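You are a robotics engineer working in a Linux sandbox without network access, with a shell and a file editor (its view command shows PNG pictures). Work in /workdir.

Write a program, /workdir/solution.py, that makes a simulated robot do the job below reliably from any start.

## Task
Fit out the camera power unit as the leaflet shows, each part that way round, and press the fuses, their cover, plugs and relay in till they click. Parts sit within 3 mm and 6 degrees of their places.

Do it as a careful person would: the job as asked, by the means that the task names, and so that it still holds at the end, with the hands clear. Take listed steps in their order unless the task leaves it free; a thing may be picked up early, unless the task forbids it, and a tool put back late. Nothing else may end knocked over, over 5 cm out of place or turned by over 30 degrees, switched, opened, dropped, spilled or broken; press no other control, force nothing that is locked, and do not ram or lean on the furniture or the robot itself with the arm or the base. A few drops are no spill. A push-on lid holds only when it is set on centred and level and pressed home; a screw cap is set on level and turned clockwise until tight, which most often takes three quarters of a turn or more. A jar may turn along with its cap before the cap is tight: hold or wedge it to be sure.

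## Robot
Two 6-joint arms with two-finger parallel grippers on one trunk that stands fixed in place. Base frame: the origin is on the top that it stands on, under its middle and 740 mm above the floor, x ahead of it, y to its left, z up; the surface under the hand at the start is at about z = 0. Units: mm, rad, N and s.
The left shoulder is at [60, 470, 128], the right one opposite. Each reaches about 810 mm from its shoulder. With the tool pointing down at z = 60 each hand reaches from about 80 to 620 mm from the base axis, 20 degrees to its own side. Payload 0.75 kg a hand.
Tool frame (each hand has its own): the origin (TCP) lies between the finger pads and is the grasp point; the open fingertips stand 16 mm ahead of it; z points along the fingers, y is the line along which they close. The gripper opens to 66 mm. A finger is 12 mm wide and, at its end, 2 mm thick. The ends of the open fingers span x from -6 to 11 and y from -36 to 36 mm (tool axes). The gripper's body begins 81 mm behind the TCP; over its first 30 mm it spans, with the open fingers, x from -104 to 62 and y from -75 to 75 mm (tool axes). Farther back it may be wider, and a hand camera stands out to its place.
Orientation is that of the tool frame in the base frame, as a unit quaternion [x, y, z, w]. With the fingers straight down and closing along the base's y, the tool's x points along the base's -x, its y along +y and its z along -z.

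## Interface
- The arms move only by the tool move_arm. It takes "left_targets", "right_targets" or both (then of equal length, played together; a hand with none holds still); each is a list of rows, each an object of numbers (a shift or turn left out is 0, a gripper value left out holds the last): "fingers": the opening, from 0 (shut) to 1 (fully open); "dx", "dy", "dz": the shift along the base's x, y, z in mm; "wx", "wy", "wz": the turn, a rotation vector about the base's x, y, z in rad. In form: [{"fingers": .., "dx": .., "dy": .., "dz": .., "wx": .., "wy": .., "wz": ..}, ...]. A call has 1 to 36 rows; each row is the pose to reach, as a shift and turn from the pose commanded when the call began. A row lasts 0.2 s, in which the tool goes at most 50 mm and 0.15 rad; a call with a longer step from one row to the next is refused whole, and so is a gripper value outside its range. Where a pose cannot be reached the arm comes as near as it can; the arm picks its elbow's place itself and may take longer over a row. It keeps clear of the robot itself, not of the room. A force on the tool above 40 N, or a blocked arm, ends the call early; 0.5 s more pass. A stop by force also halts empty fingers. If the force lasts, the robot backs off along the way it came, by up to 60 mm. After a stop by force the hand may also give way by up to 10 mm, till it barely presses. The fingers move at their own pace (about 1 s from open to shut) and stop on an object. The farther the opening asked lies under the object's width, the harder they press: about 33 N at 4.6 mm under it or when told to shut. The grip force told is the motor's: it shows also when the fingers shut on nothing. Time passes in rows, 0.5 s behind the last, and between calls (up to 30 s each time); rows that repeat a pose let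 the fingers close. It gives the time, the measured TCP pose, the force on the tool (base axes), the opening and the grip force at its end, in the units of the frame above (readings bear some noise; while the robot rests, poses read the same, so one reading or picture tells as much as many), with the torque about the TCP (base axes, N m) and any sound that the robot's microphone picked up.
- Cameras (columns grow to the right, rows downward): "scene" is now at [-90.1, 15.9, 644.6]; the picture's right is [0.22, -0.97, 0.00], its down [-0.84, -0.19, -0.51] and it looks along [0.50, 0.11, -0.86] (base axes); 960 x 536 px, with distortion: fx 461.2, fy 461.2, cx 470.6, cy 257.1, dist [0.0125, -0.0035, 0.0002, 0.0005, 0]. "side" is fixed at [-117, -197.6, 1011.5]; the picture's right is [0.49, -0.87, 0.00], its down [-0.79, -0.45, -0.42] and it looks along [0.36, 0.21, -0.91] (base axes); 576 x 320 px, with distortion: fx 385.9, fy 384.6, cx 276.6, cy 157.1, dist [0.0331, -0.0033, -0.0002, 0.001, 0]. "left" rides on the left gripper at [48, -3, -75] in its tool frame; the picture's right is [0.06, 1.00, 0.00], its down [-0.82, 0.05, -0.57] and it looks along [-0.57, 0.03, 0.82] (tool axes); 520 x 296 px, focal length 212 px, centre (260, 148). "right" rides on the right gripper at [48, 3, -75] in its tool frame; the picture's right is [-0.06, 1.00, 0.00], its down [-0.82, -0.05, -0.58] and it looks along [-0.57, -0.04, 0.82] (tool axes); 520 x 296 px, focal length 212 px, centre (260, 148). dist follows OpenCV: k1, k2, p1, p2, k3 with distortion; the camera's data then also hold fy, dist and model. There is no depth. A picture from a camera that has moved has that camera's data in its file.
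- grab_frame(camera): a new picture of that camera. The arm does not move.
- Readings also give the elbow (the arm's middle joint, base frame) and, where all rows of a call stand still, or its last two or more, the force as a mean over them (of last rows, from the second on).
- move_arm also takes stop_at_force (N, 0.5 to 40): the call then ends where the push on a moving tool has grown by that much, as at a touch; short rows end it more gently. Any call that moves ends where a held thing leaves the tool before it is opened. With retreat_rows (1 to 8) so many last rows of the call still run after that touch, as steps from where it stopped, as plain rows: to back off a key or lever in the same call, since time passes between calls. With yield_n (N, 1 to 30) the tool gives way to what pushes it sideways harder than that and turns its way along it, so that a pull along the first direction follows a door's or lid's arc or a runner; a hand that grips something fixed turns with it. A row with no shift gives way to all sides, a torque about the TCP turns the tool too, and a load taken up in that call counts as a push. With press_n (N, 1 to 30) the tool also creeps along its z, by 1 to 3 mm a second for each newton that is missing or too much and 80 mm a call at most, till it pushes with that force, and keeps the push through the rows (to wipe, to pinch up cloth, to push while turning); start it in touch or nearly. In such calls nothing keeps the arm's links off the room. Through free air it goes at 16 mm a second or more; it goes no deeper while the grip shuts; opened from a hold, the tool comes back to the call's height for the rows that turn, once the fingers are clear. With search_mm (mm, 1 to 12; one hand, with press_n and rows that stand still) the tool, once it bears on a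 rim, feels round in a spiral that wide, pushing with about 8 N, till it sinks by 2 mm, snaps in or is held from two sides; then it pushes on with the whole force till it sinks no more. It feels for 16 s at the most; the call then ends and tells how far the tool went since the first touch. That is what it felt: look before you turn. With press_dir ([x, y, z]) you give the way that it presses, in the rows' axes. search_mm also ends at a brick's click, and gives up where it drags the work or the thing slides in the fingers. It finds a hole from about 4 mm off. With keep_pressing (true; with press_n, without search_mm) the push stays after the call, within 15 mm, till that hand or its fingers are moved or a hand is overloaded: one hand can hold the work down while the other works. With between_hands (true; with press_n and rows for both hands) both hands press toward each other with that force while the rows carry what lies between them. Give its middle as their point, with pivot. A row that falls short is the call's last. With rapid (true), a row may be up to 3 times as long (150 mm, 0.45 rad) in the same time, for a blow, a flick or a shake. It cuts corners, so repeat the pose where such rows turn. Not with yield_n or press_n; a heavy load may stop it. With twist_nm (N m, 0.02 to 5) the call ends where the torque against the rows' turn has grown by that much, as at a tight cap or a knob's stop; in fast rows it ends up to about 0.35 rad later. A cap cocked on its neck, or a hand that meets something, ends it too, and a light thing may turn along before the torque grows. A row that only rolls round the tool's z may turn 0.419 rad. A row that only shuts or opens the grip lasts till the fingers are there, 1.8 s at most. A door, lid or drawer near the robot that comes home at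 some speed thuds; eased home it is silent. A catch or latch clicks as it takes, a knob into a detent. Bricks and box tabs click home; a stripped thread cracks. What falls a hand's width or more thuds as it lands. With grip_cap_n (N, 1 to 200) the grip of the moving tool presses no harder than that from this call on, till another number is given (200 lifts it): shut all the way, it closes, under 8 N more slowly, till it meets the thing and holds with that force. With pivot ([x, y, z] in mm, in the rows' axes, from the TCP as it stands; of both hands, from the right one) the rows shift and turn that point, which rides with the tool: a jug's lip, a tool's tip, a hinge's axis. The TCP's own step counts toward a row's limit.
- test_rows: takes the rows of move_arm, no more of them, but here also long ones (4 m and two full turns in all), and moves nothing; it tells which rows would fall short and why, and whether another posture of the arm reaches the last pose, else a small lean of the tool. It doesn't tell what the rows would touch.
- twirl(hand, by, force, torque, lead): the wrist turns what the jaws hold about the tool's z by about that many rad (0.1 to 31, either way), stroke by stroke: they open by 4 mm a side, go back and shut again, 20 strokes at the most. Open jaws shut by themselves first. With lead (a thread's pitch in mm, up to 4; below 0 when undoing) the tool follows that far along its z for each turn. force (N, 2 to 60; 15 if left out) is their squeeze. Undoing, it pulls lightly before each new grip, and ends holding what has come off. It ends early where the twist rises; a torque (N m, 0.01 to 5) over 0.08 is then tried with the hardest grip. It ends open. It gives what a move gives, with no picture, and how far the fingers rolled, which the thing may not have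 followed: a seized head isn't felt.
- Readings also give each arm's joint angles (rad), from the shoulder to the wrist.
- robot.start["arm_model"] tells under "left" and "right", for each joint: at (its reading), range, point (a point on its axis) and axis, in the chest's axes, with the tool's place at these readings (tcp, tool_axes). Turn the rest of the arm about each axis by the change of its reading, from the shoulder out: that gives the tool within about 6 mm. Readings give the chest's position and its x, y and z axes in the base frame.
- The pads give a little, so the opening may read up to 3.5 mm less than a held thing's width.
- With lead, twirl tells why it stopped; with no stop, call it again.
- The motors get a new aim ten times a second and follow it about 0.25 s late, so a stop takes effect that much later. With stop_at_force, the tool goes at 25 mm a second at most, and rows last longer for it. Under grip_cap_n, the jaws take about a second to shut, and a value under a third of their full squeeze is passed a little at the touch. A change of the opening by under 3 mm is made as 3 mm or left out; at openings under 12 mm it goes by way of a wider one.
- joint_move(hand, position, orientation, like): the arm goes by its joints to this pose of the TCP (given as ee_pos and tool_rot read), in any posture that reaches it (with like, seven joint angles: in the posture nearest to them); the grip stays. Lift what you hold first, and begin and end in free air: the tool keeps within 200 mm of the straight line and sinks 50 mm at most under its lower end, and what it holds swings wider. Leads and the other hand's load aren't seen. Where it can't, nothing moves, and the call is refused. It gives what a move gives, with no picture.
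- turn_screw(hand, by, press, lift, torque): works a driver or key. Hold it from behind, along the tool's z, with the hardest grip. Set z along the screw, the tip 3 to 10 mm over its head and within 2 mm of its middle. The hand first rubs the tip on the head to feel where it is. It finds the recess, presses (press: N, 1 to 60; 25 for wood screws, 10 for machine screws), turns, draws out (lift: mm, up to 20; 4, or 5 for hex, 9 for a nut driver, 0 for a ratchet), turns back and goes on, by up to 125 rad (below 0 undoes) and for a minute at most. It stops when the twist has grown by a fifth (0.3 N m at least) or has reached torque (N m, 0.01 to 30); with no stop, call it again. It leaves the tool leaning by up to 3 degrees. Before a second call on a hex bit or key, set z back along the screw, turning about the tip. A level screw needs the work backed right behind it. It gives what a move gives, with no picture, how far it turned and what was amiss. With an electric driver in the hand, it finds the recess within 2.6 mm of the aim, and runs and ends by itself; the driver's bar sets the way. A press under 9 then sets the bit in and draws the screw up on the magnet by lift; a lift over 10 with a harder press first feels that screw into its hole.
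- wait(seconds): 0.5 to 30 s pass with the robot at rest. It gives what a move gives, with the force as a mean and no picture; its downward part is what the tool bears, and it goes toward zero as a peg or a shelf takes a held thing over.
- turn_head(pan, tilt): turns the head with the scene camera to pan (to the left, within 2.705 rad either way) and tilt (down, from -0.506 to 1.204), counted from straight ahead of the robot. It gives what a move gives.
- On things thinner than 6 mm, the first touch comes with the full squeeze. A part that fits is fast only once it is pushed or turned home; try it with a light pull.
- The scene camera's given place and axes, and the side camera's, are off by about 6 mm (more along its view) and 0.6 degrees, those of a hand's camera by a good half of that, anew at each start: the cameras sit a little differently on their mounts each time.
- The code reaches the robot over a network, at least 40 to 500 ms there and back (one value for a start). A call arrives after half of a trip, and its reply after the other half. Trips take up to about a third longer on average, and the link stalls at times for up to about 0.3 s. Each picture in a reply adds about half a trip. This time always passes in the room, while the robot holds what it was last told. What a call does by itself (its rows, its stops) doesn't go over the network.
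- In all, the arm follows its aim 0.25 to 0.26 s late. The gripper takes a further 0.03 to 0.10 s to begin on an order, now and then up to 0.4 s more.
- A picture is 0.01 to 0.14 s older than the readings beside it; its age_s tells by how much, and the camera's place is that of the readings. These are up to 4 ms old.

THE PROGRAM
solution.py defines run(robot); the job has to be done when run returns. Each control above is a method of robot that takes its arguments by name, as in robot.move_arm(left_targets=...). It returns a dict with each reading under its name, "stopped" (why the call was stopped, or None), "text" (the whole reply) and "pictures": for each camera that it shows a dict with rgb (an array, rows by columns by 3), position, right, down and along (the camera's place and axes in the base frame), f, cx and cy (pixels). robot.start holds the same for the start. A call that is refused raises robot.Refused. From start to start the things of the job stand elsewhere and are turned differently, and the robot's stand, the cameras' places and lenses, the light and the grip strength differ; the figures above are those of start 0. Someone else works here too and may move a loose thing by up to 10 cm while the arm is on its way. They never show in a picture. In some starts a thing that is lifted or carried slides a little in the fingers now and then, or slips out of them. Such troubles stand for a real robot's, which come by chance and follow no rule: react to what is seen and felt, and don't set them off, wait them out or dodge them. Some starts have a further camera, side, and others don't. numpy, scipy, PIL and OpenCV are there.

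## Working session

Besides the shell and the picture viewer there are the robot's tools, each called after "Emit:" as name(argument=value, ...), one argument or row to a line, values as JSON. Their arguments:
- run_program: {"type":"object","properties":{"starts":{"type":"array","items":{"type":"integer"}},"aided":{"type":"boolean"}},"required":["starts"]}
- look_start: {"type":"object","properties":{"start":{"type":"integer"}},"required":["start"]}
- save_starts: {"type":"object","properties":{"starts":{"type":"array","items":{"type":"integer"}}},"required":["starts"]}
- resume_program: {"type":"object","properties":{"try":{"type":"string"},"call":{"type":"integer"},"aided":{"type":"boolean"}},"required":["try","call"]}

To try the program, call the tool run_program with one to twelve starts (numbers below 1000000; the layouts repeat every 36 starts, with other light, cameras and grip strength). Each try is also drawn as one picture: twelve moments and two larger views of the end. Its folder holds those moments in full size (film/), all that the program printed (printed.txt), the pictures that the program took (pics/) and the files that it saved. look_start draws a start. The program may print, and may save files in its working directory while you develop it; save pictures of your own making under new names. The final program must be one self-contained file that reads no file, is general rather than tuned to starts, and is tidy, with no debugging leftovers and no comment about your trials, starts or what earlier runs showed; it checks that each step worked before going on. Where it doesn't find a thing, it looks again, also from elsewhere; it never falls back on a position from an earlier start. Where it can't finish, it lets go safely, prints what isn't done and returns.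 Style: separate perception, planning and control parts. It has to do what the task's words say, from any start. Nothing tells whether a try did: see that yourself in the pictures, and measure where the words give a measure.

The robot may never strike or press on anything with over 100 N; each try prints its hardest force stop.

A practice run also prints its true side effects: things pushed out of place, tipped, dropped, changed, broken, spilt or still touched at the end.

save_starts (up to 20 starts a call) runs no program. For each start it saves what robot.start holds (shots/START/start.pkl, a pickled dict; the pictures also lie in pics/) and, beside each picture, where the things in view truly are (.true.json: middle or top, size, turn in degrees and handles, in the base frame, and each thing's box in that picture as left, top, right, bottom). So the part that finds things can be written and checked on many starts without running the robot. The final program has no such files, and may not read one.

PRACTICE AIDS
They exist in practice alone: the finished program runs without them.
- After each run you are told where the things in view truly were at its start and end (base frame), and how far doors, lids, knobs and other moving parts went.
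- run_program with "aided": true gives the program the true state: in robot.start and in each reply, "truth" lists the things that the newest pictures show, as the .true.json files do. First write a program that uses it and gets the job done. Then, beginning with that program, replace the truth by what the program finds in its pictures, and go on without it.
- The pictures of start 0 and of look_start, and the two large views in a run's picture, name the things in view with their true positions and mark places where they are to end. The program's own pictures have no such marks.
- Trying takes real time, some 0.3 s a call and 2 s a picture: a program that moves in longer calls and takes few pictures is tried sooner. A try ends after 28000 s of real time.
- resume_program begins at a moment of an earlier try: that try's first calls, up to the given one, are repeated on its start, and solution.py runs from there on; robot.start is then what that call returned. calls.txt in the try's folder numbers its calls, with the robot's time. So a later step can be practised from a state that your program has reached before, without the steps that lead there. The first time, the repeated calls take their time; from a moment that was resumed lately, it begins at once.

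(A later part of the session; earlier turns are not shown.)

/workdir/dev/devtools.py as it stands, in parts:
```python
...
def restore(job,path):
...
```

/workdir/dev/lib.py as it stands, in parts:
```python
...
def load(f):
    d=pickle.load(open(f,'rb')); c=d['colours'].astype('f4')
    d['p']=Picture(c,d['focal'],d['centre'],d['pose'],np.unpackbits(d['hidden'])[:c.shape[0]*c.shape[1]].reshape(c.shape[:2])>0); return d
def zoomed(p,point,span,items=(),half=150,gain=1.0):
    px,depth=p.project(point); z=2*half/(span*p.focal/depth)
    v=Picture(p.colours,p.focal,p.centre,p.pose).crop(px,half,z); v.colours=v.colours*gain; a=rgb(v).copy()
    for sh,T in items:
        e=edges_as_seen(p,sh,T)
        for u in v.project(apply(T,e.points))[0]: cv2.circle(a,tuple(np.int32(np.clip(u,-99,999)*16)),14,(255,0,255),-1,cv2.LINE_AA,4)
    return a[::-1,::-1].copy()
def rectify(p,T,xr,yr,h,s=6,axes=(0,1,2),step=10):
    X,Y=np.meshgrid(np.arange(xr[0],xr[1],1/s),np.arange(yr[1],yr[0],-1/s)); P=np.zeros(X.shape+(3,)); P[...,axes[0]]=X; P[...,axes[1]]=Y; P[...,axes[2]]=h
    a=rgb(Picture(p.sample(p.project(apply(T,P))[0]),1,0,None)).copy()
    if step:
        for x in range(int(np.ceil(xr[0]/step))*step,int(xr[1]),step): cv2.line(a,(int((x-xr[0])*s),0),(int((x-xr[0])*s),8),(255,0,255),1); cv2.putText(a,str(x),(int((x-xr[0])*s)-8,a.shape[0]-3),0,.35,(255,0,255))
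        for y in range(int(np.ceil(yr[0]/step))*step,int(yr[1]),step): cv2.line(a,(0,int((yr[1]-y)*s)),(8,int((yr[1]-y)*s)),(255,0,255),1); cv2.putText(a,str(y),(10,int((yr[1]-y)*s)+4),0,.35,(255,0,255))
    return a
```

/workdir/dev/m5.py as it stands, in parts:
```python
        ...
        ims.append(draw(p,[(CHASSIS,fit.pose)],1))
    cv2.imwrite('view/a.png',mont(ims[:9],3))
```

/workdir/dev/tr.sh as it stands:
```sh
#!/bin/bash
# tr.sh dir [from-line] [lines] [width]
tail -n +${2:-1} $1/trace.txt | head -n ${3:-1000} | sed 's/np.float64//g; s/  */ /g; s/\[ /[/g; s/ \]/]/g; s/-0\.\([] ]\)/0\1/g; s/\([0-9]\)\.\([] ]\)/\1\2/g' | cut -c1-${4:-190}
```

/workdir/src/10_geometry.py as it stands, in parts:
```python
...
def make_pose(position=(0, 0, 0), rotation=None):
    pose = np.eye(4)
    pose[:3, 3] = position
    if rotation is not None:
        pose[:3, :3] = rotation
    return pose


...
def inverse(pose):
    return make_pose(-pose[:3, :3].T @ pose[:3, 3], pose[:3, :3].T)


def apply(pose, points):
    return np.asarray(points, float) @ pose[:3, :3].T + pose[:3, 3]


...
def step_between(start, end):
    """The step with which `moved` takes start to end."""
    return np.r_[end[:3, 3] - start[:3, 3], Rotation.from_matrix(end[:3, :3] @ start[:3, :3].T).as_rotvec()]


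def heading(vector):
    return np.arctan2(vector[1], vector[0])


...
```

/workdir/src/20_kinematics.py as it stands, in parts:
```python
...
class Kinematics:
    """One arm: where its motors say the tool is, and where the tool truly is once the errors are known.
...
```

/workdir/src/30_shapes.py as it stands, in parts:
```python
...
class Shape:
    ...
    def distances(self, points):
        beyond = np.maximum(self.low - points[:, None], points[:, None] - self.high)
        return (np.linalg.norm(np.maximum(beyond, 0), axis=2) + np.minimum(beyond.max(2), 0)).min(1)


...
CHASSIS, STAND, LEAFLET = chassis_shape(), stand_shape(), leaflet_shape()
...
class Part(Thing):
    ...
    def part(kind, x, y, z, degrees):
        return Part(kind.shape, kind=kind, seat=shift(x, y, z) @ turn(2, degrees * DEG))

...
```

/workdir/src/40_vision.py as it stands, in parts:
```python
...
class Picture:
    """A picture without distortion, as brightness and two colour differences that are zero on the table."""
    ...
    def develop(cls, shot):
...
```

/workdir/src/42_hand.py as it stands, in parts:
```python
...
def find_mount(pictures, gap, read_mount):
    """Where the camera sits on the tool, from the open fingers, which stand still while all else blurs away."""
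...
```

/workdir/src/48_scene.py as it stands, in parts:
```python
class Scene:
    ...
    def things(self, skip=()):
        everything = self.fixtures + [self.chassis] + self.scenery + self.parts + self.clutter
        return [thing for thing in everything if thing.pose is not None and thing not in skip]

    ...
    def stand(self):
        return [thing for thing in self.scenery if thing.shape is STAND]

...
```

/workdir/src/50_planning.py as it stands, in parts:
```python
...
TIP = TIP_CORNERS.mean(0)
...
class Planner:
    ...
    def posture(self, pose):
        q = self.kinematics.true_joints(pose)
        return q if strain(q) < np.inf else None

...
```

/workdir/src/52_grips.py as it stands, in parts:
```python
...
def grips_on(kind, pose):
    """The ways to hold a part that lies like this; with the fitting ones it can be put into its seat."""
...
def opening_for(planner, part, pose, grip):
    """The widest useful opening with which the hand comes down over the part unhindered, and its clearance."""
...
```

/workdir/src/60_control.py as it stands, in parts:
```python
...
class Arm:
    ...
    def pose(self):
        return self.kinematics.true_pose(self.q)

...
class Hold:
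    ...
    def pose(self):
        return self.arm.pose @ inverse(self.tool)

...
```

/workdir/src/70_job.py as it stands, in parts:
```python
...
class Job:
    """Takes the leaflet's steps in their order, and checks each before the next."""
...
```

```bash
cd /workdir && cat dev/mont.py; sed -i "s#cv2.imwrite('view/a.png',mont(ims\[:9\],3))#cv2.imwrite('view/a.png',np.vstack([np.hstack(ims[i:i+3]) for i in (0,3,6)]))#" dev/m5.py; python3 dev/m5.py 023_start3:right
```

```text
import cv2,numpy as np,sys
def mont(files,cols=2,scale=1.8,flip=True,out='/workdir/view/a.png',crop=None,labels=None):
    ims=[]
    for i,f in enumerate(files):
        im=cv2.imread(f) if isinstance(f,str) else f
        if flip and im.shape[1]==520: im=im[::-1,::-1]
        if crop: im=im[crop[1]:crop[3],crop[0]:crop[2]]
        im=cv2.resize(im,None,fx=scale,fy=scale,interpolation=cv2.INTER_CUBIC)
        t=labels[i] if labels else (f.split('/')[-1][:-4] if isinstance(f,str) else '')
        cv2.putText(im,t,(5,16),0,.5,(0,255,255),1,cv2.LINE_AA); ims.append(im)
    H=max(i.shape[0] for i in ims); W=max(i.shape[1] for i in ims)
    ims=[np.pad(i,((0,H-i.shape[0]),(0,W-i.shape[1]),(0,0))) for i in ims]
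    while len(ims)%cols: ims.append(np.zeros_like(ims[0]))
    cv2.imwrite(out,np.vstack([np.hstack(ims[i:i+cols]) for i in range(0,len(ims),cols)]))
if __name__=='__main__':
    import argparse
    a=argparse.ArgumentParser(); a.add_argument('f',nargs='+'); a.add_argument('-c',type=int,default=2); a.add_argument('-s',type=float,default=1.8); a.add_argument('-n',action='store_true'); a.add_argument('-o',default='/workdir/view/a.png'); a.add_argument('-r',type=int,nargs=4)
    a=a.parse_args(); mont(a.f,a.c,a.s,not a.n,a.o,a.r)
runs/023_start3 right joint [ 0.7 -0.1  0.3 -2.8  1.4  0.2] give [-0.1 -1.1  1.  -0.1] tool [ 2.2  0.  -2.1] [-0.2 -0.   0. ]
  q [ 0.93  0.47  1.41  0.32  0.93 -0.79] cam err in cam axes [-0.2 -0.5  0.1] [-0.04  0.07  0.04] 0.85 183 dist 241
  q [ 1.08  0.61  0.99 -0.01  1.56 -1.02] cam err in cam axes [ 0.4 -0.1 -0. ] [-0.1  -0.07 -0.03] 0.97 313 dist 276
  q [ 1.42  0.32  1.62 -0.83  0.85 -1.79] cam err in cam axes [ 1.  -0.8 -0.2] [-0.21 -0.19  0.09] 0.92 269 dist 272
  q [ 1.25  0.53  1.13 -0.32  1.17 -2.33] cam err in cam axes [ 0.6  0.1 -0. ] [-0.04 -0.16  0.04] 0.84 241 dist 259
  q [ 1.43  0.84  0.93 -0.74  0.98 -1.93] cam err in cam axes [ 0.4 -1.2 -0.3] [-0.39 -0.13  0.03] 0.88 212 dist 205
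  q [ 1.33  0.51  1.37 -0.15  0.87  0.36] cam err in cam axes [-0.3  0.  -0. ] [0.04 0.06 0.03] 0.93 284 dist 224
  q [0.86 0.91 0.59 0.79 1.76 1.49] cam err in cam axes [-0.3  0.3  0.2] [0.12 0.06 0.06] 0.92 345 dist 252
  q [1.05 0.63 0.97 0.38 1.35 2.06] cam err in cam axes [ 0.5 -0.8 -0. ] [-0.12 -0.15  0.02] 0.84 187 dist 247
  q [0.94 0.53 1.28 0.64 0.77 2.17] cam err in cam axes [0.8 0.3 0.5] [ 0.04 -0.16  0.  ] 0.88 311 dist 244
  q [ 1.53  0.65  1.13 -0.45  1.39  1.61] cam err in cam axes [ 0.4  1.3 -1. ] [ 0.27 -0.13 -0.1 ] 0.97 240 dist 271
```

View /workdir/view/a.png

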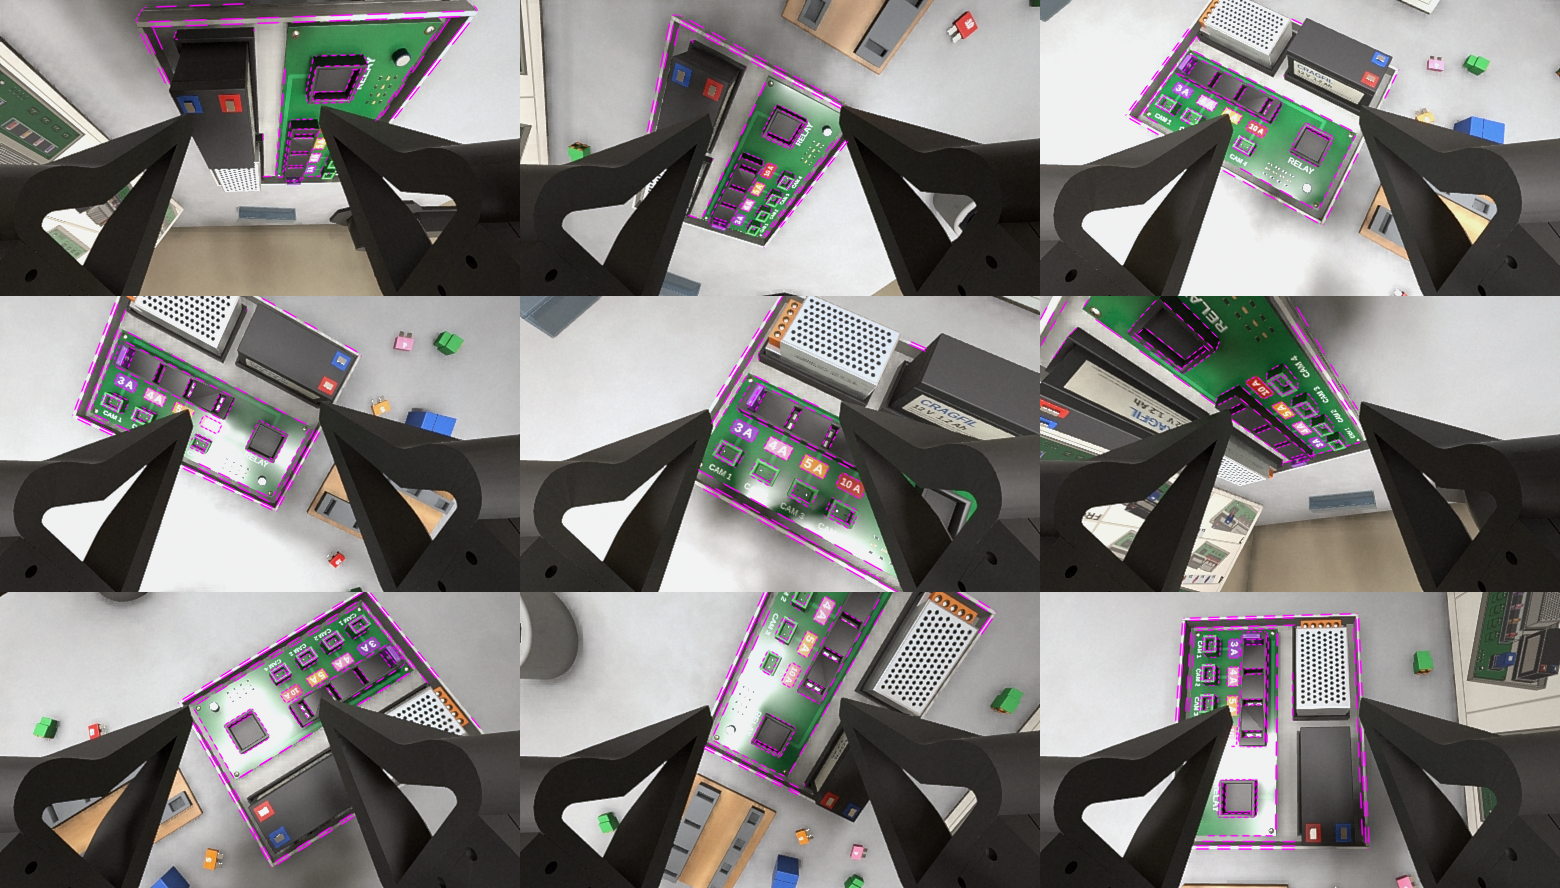

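```bash
cd /workdir && cat > dev/m6.py <<'E'
from lib import *
for s in range(0,36,3):
    d=pickle.load(open('/workdir/shots/%d/start.pkl'%s,'rb')); out=[]
    for h in ('left','right'):
        T=make_pose(d[h+'_ee_pos'],Rotation.from_quat(d[h+'_tool_rot']).as_matrix()); p=Picture.develop(d['pictures'][h]); k=Kinematics(h)
        m=find_mount([p],d[h+'_finger_gap'],k.read_mount)
        out.append(str((step_between(k.read_mount,inverse(T)@p.pose)*[1,1,1,57,57,57]).round(1))+' tip '+str((apply(k.read_mount@inverse(m),TIP)-TIP).round(1)))
    print(s,*out)
E
python3 dev/m6.py
```

```text
0 [-0.3 -0.4 -0.  -0.1  0.  -0. ] tip [-0.5  2.4 -1.6] [-0.3  0.6 -0.1  0.1  0.1  0. ] tip [-2.9  1.9 -0.2]
3 [ 0.1 -0.1  0.  -0.   0.  -0.1] tip [-2.  -0.2 -1.1] [-2.3 -0.2  3.3  0.   0.1 -0. ] tip [-5.1 -2.9  7.4]
6 [ 0.5 -0.2 -0.   0.   0.1 -0.1] tip [-4.  -1.1  1.8] [-0.2  0.1  0.  -0.   0.1 -0. ] tip [-0.9  1.   0.4]
9 [-0.4 -0.1 -0.  -0.   0.  -0. ] tip [ 4.3 -1.1 -0.1] [-0.1  0.2 -0.1  0.   0.  -0.1] tip [ 4.6  2.2 -5.5]
12 [ 0.1 -0.3 -0.1 -0.   0.1  0. ] tip [ 3.5  0.8 -6.7] [-0.2 -0.1 -0.3 -0.1  0.2  0. ] tip [ 1.8  0.8 -3.6]
15 [ 0.1 -0.4 -0.4  0.1  0.1  0. ] tip [ 5.9  1.2 -3.6] [-0.4  0.1  0.   0.1  0.   0.1] tip [-4.9 -3.6  1.8]
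18 [-0.3 -0.4 -0.1 -0.1  0.  -0.1] tip [ 1.1 -1.2  0.2] [ 0.1  0.4  0.2 -0.  -0.  -0. ] tip [ 4.7 -1.1  1. ]
21 [-0.5  0.6 -0.  -0.   0.1 -0.1] tip [-5.  -0.9  1. ] [ 0.2  0.2  0.5  0.   0.  -0.1] tip [-2.4 -1.4  2.2]
24 [-0.2  0.2  0.1 -0.   0.1  0. ] tip [ 0.6  1.7 -5.8] [ 0.1  0.2 -0.1 -0.   0.1  0.1] tip [-1.8 -1.2  5.3]
27 [ 0.3 -0.5  0.   0.   0.   0.1] tip [-5.6 -1.2  3.5] [0.1 0.1 0.1 0.1 0.1 0. ] tip [ 0.9 -0.6 -3.4]
30 [-0.2 -0.7 -0.1 -0.1  0.   0. ] tip [ 2.8  0.5 -1.3] [-0.2 -0.   0.   0.   0.1  0.1] tip [ 2.9 -0.1 -4.5]
33 [-0.1 -0.3 -0.   0.1  0.   0.1] tip [ 0.  -0.4 -8.3] [-0.4  0.2 -0.4  0.   0.2  0. ] tip [ 1.5 -1.3 -6.2]
```

```bash
cd /workdir && cat > dev/m6.py <<'E'
from lib import *
for h in ('left','right'):
  out=[]
  for s in range(0,36):
    d=pickle.load(open('/workdir/shots/%d/start.pkl'%s,'rb'))
    T=make_pose(d[h+'_ee_pos'],Rotation.from_quat(d[h+'_tool_rot']).as_matrix()); c=d['pictures'][h]; k=Kinematics(h)
    out.append(apply(inverse(T@k.read_mount),c['position']))
  out=np.array(out); print(h,out[:,2].round(1),out[:,:2].std(0),out[:,:2].mean(0),abs(out[:,:2]).max())
print(d['left_ee_pos'],d['left_tool_rot'],d['pictures']['left']['position'])
E
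python3 dev/m6.py; grep -n 'grab_frame' runs/023_start3/calls.txt | head -2
```

```text
left [ 0.1 -0.5  0.  -0.  -0.1 -0.1 -0.3  0.4  0.2  0.2  0.1  0.2 -0.2  0.3 -0.  -0.4  0.2 -0.1  0.1 -0.1 -0.2  0.3  0.1  0.2  0.2  0.2  0.2 -0.1 -0.2  0.  -0.  -0.3  0.2  0.   0.3 -0.2] [0.29 0.24] [-0.12  0.1 ] 0.7618447872966385
right [ 0.   0.3  0.   4.1 -0.2 -0.   0.2 -0.   0.  -0.   0.   0.1 -0.1  0.1  0.1  0.2 -0.3 -0.3  0.   0.1 -0.3  0.2 -0.1  0.1 -0.1 -0.1 -0.  -0.  -0.1  0.   0.2  0.  -0.  -0.1 -0.  -0.3] [0.25 0.22] [0.16 0.06] 0.7018671716287344
[310.2, 171.7, 265.9] [-0.001, 1.0, 0.003, -0.004] [262.5 168.  341.2]
6:6 11.0 s grab_frame
8:8 22.5 s grab_frame
```

```bash
cd /workdir && cat src/30_shapes.py | sed -n 1,217p
```

```text
TABLE, WHITE, STEEL, BLACK = (185, 185, 185), (235, 235, 232), (190, 188, 178), (62, 62, 64)
GREEN, ORANGE, BLUE, RED = (70, 180, 85), (235, 120, 35), (50, 100, 205), (215, 45, 45)
WOOD, BOARD_GREEN, PAPER = (215, 160, 105), (45, 125, 65), (320, 316, 300)
FUSE_COLOURS = {"purple": (140, 70, 195), "pink": (235, 120, 165), "orange": (235, 140, 50), "red": RED}
OPPONENT = np.array([[0.2, 0.2, 0.2], [0.7, -0.7, 0.0], [0.4, 0.4, -0.8]])


def corners_of(bounds):
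    return bounds[np.indices((2, 2, 2)).reshape(3, -1).T, range(3)]


class Shape:
    """A thing as coloured boxes, with points spread along their edges; its upright faces are darker by `shade`."""

    def __init__(self, boxes, spacing=3.0, shade=0.58):
        self.shade = shade
        self.low, self.high, colours = (np.array(column, float) for column in zip(*boxes))
        self.colours = colours @ OPPONENT.T
        self.bounds = np.array([self.low.min(0), self.high.max(0)])
        self.centre, self.size = self.bounds.mean(0), self.bounds[1] - self.bounds[0]
        self.corners = corners_of(self.bounds)
        points, tangents = [], []
        for low, high in zip(self.low, self.high):
            size = high - low
            for axis in np.flatnonzero(size > 0.8 * spacing):
                spare = min(1.0, size[axis] / 4)
                count = max(1, round((size[axis] - 2) / (spacing * (1 + size[axis] / 40))))
                length, (i, j) = (size[axis] - 2 * spare) / count, ((axis + 1) % 3, (axis + 2) % 3)
                for u in {high[i], low[i] if size[i] > 0.3 else high[i]}:
                    for v in {high[j], low[j] if size[j] > 0.3 else high[j]}:
                        line = np.empty((count, 3))
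                        line[:, i], line[:, j], line[:, axis] = u, v, low[axis] + spare + (np.arange(count) + 0.5) * length
                        points.append(line)
                        tangents.append(np.tile(np.eye(3)[axis] * length / 2, (count, 1)))
        self.points, self.tangents = np.vstack(points), np.vstack(tangents)

    def cast(self, origin, rays):
        """For each ray: how far it gets, the box that it meets and the axis of that face."""
        slopes = (1 / np.where(abs(rays) < 1e-9, 1e-9, rays)).astype("f4").T[:, :, None]
        first = slopes * (self.low - origin).astype("f4").T[:, None]
        second = slopes * (self.high - origin).astype("f4").T[:, None]
        entries = np.minimum(first, second)
        depth = entries.max(0)
        depth[(depth > np.maximum(first, second).min(0)) | (depth < 0)] = np.inf
        each, nearest = np.arange(len(rays)), depth.argmin(1)
        return depth[each, nearest], nearest, entries[:, each, nearest].argmax(0)

    def distances(self, points):
        beyond = np.maximum(self.low - points[:, None], points[:, None] - self.high)
        return (np.linalg.norm(np.maximum(beyond, 0), axis=2) + np.minimum(beyond.max(2), 0)).min(1)


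def resting(shape, rotation):
    """The pose of a thing that rests on the table over the origin, turned like this."""
    pose = rotation @ shift(*-shape.centre)
    return shift(z=-apply(pose, shape.corners)[:, 2].min()) @ pose


def box(x, y, size_x, size_y, bottom, top, colour):
    return [((x - size_x / 2, y - size_y / 2, bottom), (x + size_x / 2, y + size_y / 2, top), colour)]


def pocket(x, y, size_x, size_y, wall, bottom, floor, top, colour):
    boxes = box(x, y, size_x, size_y, bottom, floor, np.multiply(colour, 0.85))
    for side in (-0.5, 0.5):
        boxes += box(x + side * (size_x + wall), y, wall, size_y + 2 * wall, bottom, top, colour)
        boxes += box(x, y + side * (size_y + wall), size_x, wall, bottom, top, colour)
    return boxes


CHANNELS = (91.0, 57.0, 23.0, -11.0)


def chassis_shape():
    board = 10.5
    boxes = pocket(0, 0, 194, 244, 3, 0, 5.6, 18, (222, 220, 210)) + box(-41, 0, 97.6, 229.6, 9, board, BOARD_GREEN)
    boxes += pocket(56.1, 60, 52.7, 99.6, 4.1, 5, 6.3, 16, BLACK) + pocket(56.1, -60, 43.6, 97.4, 4.1, 5, 6.3, 16, BLACK)
    boxes += pocket(-30, -76, 28.7, 28.7, 3.5, board, 13.0, 22.4, BLACK)
    boxes += box(-28, 40, 3, 126, board, 22.6, BLACK) + box(-4, 40, 3, 126, board, 22.6, BLACK)
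    boxes += box(-16, 40, 21, 124, board, 12.6, (35, 35, 35))
    ends = [103.0] + [y + side for y in CHANNELS for side in (3.1, -3.1)] + [-23.0]
    for left, right in zip(ends[::2], ends[1::2]):
        boxes += box(-16, (left + right) / 2, 21, left - right, board, 22.6, BLACK)
    for y, colour in zip(CHANNELS, FUSE_COLOURS.values()):
        boxes += box(-42, y, 12.9, 22.9, board, board + 0.1, colour)
        boxes += pocket(-66, y, 9.8, 15.1, 2.6, board, 12.6, 20.6, (95, 195, 105))
    return Shape(boxes, 3.6)


def stand_shape():
    boxes = box(0, 0, 110, 160, 0, 6, WOOD)
    return Shape(boxes + box(-22, 0, 27, 150, 6, 15, (135, 137, 140)) + box(30, 0, 17, 150, 6, 15, (135, 137, 140)))


def fuse_shape(colour):
    boxes = box(0, 0, 5, 19, 6.5, 19, colour) + box(0, 0, 5.1, 3.4, 11.9, 17.5, np.add(colour, WHITE) / 2)
    for side in (-1, 1):
        boxes += box(0, 4.6 * side, 0.8, 5, 0, 6.5, STEEL) + box(0, 7.1 * side, 1.8, 2.3, 19, 19.1, STEEL)
    return Shape(boxes, 2.0)


def plug_shape():
    boxes = box(0, 0, 12, 15.5, 8.3, 22.2, GREEN) + box(0, 0, 9, 13.7, 0, 8.3, GREEN)
    for y in (-3.9, 3.9):
        boxes += box(0, y, 4.6, 5, 22.2, 22.3, (30, 30, 30))
        boxes += box(-4, y, 2.5, 4.6, 22.2, 23, ORANGE) + box(4, y, 2.5, 4.6, 22.2, 23, ORANGE)
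    return Shape(boxes, 2.0)


def relay_shape():
    boxes = box(0, 0, 28, 28, 0, 36, BLUE) + box(0, 0, 28.1, 28.1, 12.3, 13.1, (15, 20, 40))
    return Shape(boxes + box(0, 0, 12.6, 12.6, 36, 36.1, WHITE), 2.5)


def supply_shape(fine):
    boxes = box(-7.3, 0, 84, 51.4, 0, 33.4, WHITE) + box(42, 0, 15, 51.4, 0, 15, WHITE) + box(42.5, 0, 12, 42, 15, 25.5, ORANGE)
    if not fine:
        return Shape(boxes + box(-7.3, 0, 75, 43, 33.4, 33.5, (175, 175, 172)), shade=0.35)
    for row, column in np.ndindex(8, 14):
        boxes += box(-43.3 + 5.32 * column + 2.7 * (row % 2), 19.9 - 5.68 * row, 3.1, 3.1, 33.4, 33.5, (50, 50, 50))
    return Shape(boxes, shade=0.35)


def battery_shape():
    boxes = box(0, 0, 97, 43, 0, 52, BLACK) + box(0, -21.5, 80, 0.2, 10, 42, WHITE)
    for y, colour in ((-12, RED), (12, BLUE)):
        boxes += box(39.5, y, 12.5, 14, 52, 52.2, colour)
    return Shape(boxes)


def cover_shape():
    return Shape(box(0, 0, 133, 34, 0, 28, (104, 122, 138)), shade=0.08)


def leaflet_shape():
    """The sheet with its title and its nine pictures; it stands upright here and faces -x."""
    boxes = box(30, 0, 60, 420, 0, 298, PAPER)
    for y, width, bottom, top, grey in ((45, 286, 276, 294, 150), (126, 77, 198, 238, 90), (-18, 87, 185, 223, 190),
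                                        (-115, 85, 185, 227, 160), (128, 80, 110, 155, 190), (-5, 80, 110, 155, 190),
                                        (-138, 80, 110, 155, 190), (148, 95, 10, 73, 190), (-5, 100, 23, 80, 100),
                                        (-136, 82, 12, 81, 110)):
        boxes += box(0, y, 0.2, width, bottom, top, (grey, grey, grey))
    return Shape(boxes)


CHASSIS, STAND, LEAFLET = chassis_shape(), stand_shape(), leaflet_shape()
LEAFLET_LEAN = turn(1, 27 * DEG)


@dataclass(eq=False)
class Kind:
    """A kind of part. It stands on z = 0 of its own frame, and the first box of its shape is what is gripped.

    Its rim is how far above its seat it first meets the chassis, and its entry how far above its seat it
    may be let go. It is spotted by the colour of its marker box, and measured by its fine shape.
    """
    name: str
    shape: Shape
    ways_round: int
    grip_depth: float
    rim: float
    entry: float
    clicks: bool = True
    marker: int = 0
    fine: Shape = None

    def __post_init__(self):
        self.fine = self.fine or self.shape
        self.small, self.thin = self.shape.size.max() < 50, self.shape.size.min() < 8
        self.colour = np.linalg.solve(OPPONENT, self.shape.colours[self.marker])


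@dataclass(eq=False)
class Thing:
    shape: Shape
    pose: np.ndarray = None
    doubt: float = 0.0

    @property
    def centre(self):
        return apply(self.pose, self.shape.centre)


@dataclass(eq=False)
class Part(Thing):
    kind: Kind = None
    seat: np.ndarray = None
    seated: bool = False
    clicked: bool = False
    done: bool = False
    last_seen: np.ndarray = None


def parts_in_order():
    """The leaflet's steps: each part with its seat in the chassis."""
    def part(kind, x, y, z, degrees):
        return Part(kind.shape, kind=kind, seat=shift(x, y, z) @ turn(2, degrees * DEG))

    supply = Kind("supply", supply_shape(False), 1, 18.0, 10.0, 0.0, False, 2, supply_shape(True))
    plug = Kind("plug", plug_shape(), 2, 10.5, 7.5, 3.0)
    fuses = [Kind(f"{name} fuse", fuse_shape(colour), 2, 7.0, 10.0, 2.0) for name, colour in FUSE_COLOURS.items()]
    return [part(supply, 56.1, 60, 6, 90),
            part(Kind("battery", battery_shape(), 1, 22.0, 10.0, 0.0, False), 56.1, -60, 6, -90),
            *(part(fuse, -16, y, 12.6, 90) for fuse, y in zip(fuses, CHANNELS)),
            part(Kind("fuse cover", cover_shape(), 2, 14.0, 12.1, 3.0), -16, 40, 10.5, 90),
            *(part(plug, -66, y, 12.6, 0) for y in CHANNELS),
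            part(Kind("relay", relay_shape(), 4, 18.0, 9.4, 3.0), -30, -76, 13.0, 0)]


def fixtures():
    """The robot's post and the feet of its arms."""
    post = Shape(box(0, 0, 94, 56, 0, 45, BLACK) + box(0, 0, 56, 94, 0, 45, BLACK) + box(0, 0, 78, 78, 0, 60, BLACK)
                 + box(0, 0, 56, 56, 60, 110, BLACK) + box(-18, 0, 76, 44, 110, 200, BLACK) + box(-55, 0, 90, 44, 200, 340, BLACK))
    foot = Shape(box(0, 0, 205, 100, 0, 22, BLACK) + box(0, 0, 100, 205, 0, 22, BLACK) + box(0, 0, 160, 160, 0, 22, BLACK)
                 + box(-30, 0, 180, 110, 22, 85, BLACK))
    return [Thing(post, np.eye(4), 3.0), Thing(foot, shift(60, 470), 3.0), Thing(foot, shift(60, -470), 3.0)]
```

```bash
cd /workdir && cat > dev/p1.py <<'E'
from lib import *
exec(open('/workdir/dev/devtools.py').read().split('def _pack')[1].join(['def _pack','']).split('def resumed')[0])
class FakeRobot:
    Refused=RuntimeError
    def __init__(s,n=0): s.start=pickle.load(open('/workdir/shots/%d/start.pkl'%n,'rb'))
def job_at(path):
    j=Job(FakeRobot()); restore(j,path); return j
if __name__=='__main__':
    print(sorted(glob.glob('runs/023_start5/keep/state*')))
    j=job_at('runs/023_start5/keep/state_123.pkl' if len(sys.argv)<2 else sys.argv[1]); part=j.scene.parts[2]
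    d=load(sorted(glob.glob('runs/023_start5/keep/*look_purple*'))[3]); part.pose=d['items'][0][1]
    st=j.scene.stand()[0]; print('stand',st.pose[:3,3],heading(st.pose[:3,0])*57,st.doubt,'part in stand',(inverse(st.pose)@part.pose).round(2))
    for t in j.scene.things([part]): 
        dd=t.shape.distances(apply(inverse(t.pose),[part.centre]))[0]
        if dd<40: print('near',t.shape.size,t.centre,t.doubt,dd)
    for side in ('left','right'):
        pl=j.cell.planners[side]
        for g in grips_on(part.kind,part.pose):
            if pl.posture(part.pose@g.pose) is not None: 
                r=opening_for(pl,part,part.pose,g)
                if r[1]>-4.5: print(side,g.width,round(g.depth,1),round(g.cost,2),g.fitting,np.round(r,1))
    cv2.imwrite('view/a.png',zoomed(d['p'],part.centre,110,[(STAND,st.pose),(part.shape,part.pose)],300))
E
python3 dev/p1.py $(ls runs/023_start5/keep/state_1[23]* | head -1); dev/tr.sh runs/023_start5 1 2000 170 | grep neighbour | head -4
```

```text
['runs/023_start5/keep/state_0.pkl', 'runs/023_start5/keep/state_103.pkl', 'runs/023_start5/keep/state_112.pkl', 'runs/023_start5/keep/state_122.pkl', 'runs/023_start5/keep/state_132.pkl', 'runs/023_start5/keep/state_142.pkl', 'runs/023_start5/keep/state_152.pkl', 'runs/023_start5/keep/state_162.pkl', 'runs/023_start5/keep/state_172.pkl', 'runs/023_start5/keep/state_34.pkl', 'runs/023_start5/keep/state_54.pkl', 'runs/023_start5/keep/state_71.pkl', 'runs/023_start5/keep/state_87.pkl']
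stand [291.74 -36.68   0.  ] -2.4526112609526693 2.0 part in stand [[-0.   -0.71 -0.7  13.82]
 [-0.   -0.7   0.71 53.19]
 [-1.    0.01 -0.    8.72]
 [ 0.    0.    0.    1.  ]]
near [110. 160.  15.] [291.74 -36.68   7.5 ] 2.0 2.706655438451227
left 19.0 4.7 0.0 False [24.  -4.4]
left 19.0 4.7 0.6 False [24. -3.]
left 19.0 4.7 0.6 False [24. -3.]
left 19.0 3.1 2.0 False [24.  -3.1]
left 19.0 3.1 2.0 False [24.  -3.1]
left 19.0 3.1 2.6 False [24.  -2.8]
left 19.0 3.1 2.6 False [24.  -2.8]
left 19.1 4.7 6.0 False [24.1 -3.7]
left 19.1 4.7 6.0 False [24.1 -3.3]
left 19.1 4.7 6.6 False [24.1 -2.6]
left 19.1 4.7 6.6 False [24.1 -4.2]
left 19.1 4.7 6.6 False [24.1 -3.8]
left 19.1 4.7 6.6 False [24.1 -2.9]
left 19.1 4.7 7.2 False [24.1 -3.4]
left 19.1 3.1 8.0 False [27.1 -3.2]
left 19.1 3.1 8.0 False [27.1 -3.2]
left 19.1 3.1 8.6 False [24.1 -2.7]
left 19.1 3.1 8.6 False [27.1 -3.7]
left 19.1 3.1 8.6 False [27.1 -3.6]
left 19.1 3.1 8.6 False [24.1 -3. ]
left 19.1 3.1 9.2 False [24.1 -2.9]
left 19.1 3.1 9.2 False [24.1 -3.2]
left 19.1 3.1 9.6 False [24.1 -3.5]
right 19.0 4.7 0.0 False [24.  -4.4]
right 19.0 4.7 0.6 False [24. -3.]
right 19.0 4.7 0.6 False [24. -3.]
right 19.0 4.7 1.2 False [24.  -3.5]
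right 19.0 4.7 1.2 False [24. -4.]
right 19.0 3.1 2.0 False [24.  -3.1]
right 19.0 3.1 2.0 False [24.  -3.1]
right 19.0 3.1 2.6 False [24.  -2.8]
right 19.0 3.1 2.6 False [24.  -2.8]
right 19.0 3.1 3.2 False [24.  -2.7]
right 19.0 3.1 3.2 False [24.  -2.7]
right 19.0 3.1 3.6 False [24.  -3.7]
right 19.1 4.7 6.0 False [24.1 -3.7]
right 19.1 4.7 6.0 False [24.1 -3.3]
right 19.1 4.7 6.6 False [24.1 -2.6]
right 19.1 4.7 6.6 False [24.1 -2.9]
right 19.1 4.7 7.2 False [24.1 -3.4]
right 19.1 3.1 8.0 False [27.1 -3.2]
right 19.1 3.1 8.0 False [27.1 -3.2]
right 19.1 3.1 8.6 False [24.1 -2.7]
right 19.1 3.1 8.6 False [24.1 -3. ]
right 19.1 3.1 9.2 False [24.1 -2.9]
right 19.1 3.1 9.2 False [24.1 -3.2]
right 19.1 3.1 9.6 False [24.1 -3.5]
 236 112 28 neighbour 0.43 139 [-0.9 -0.2 -0.3 0.1 0.2 -0.1]
 262 122 32 neighbour 0.44 136 [-0.8 -0.2 -0.1 0.1 0.4 -0.2]
 290 132 36 neighbour 0.45 144 [-0.8 -0.2 -0.1 -0.1 0.3 -0.1]
 312 142 40 neighbour 0.46 140 [-0.9 -0.3 0 0.1 0.2 -0.1]
```

View /workdir/view/a.png

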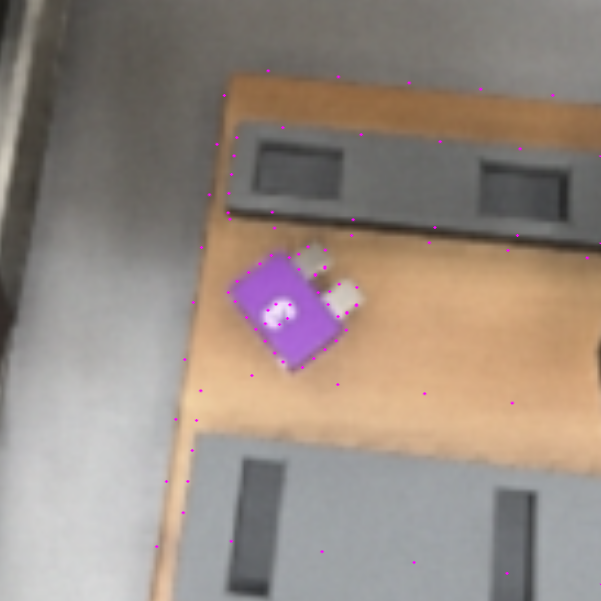

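```bash
cd /workdir && cat > dev/p2.py <<'E'
from p1 import *
j=job_at('runs/023_start5/keep/state_122.pkl'); st=j.scene.stand()[0]; ims=[]
for f in sorted(glob.glob('runs/023_start5/keep/*look_purple*'))[0:3]:
    d=load(f)
    ims.append(rectify(d['p'],st.pose,(-65,65),(-90,90),15,4))
j=job_at('runs/023_start3/keep/state_325.pkl'); st=j.scene.stand()[0]; ims2=[]
for n in ('073','074','076'):
    d=load(glob.glob('runs/023_start3/keep/%s*'%n)[0]); ims2.append(rectify(d['p'],st.pose,(-65,65),(-90,90),15,4))
cv2.imwrite('view/a.png',np.vstack([np.hstack(ims),np.hstack(ims2)]))
E
python3 dev/p2.py
```

```text
(no output)
```

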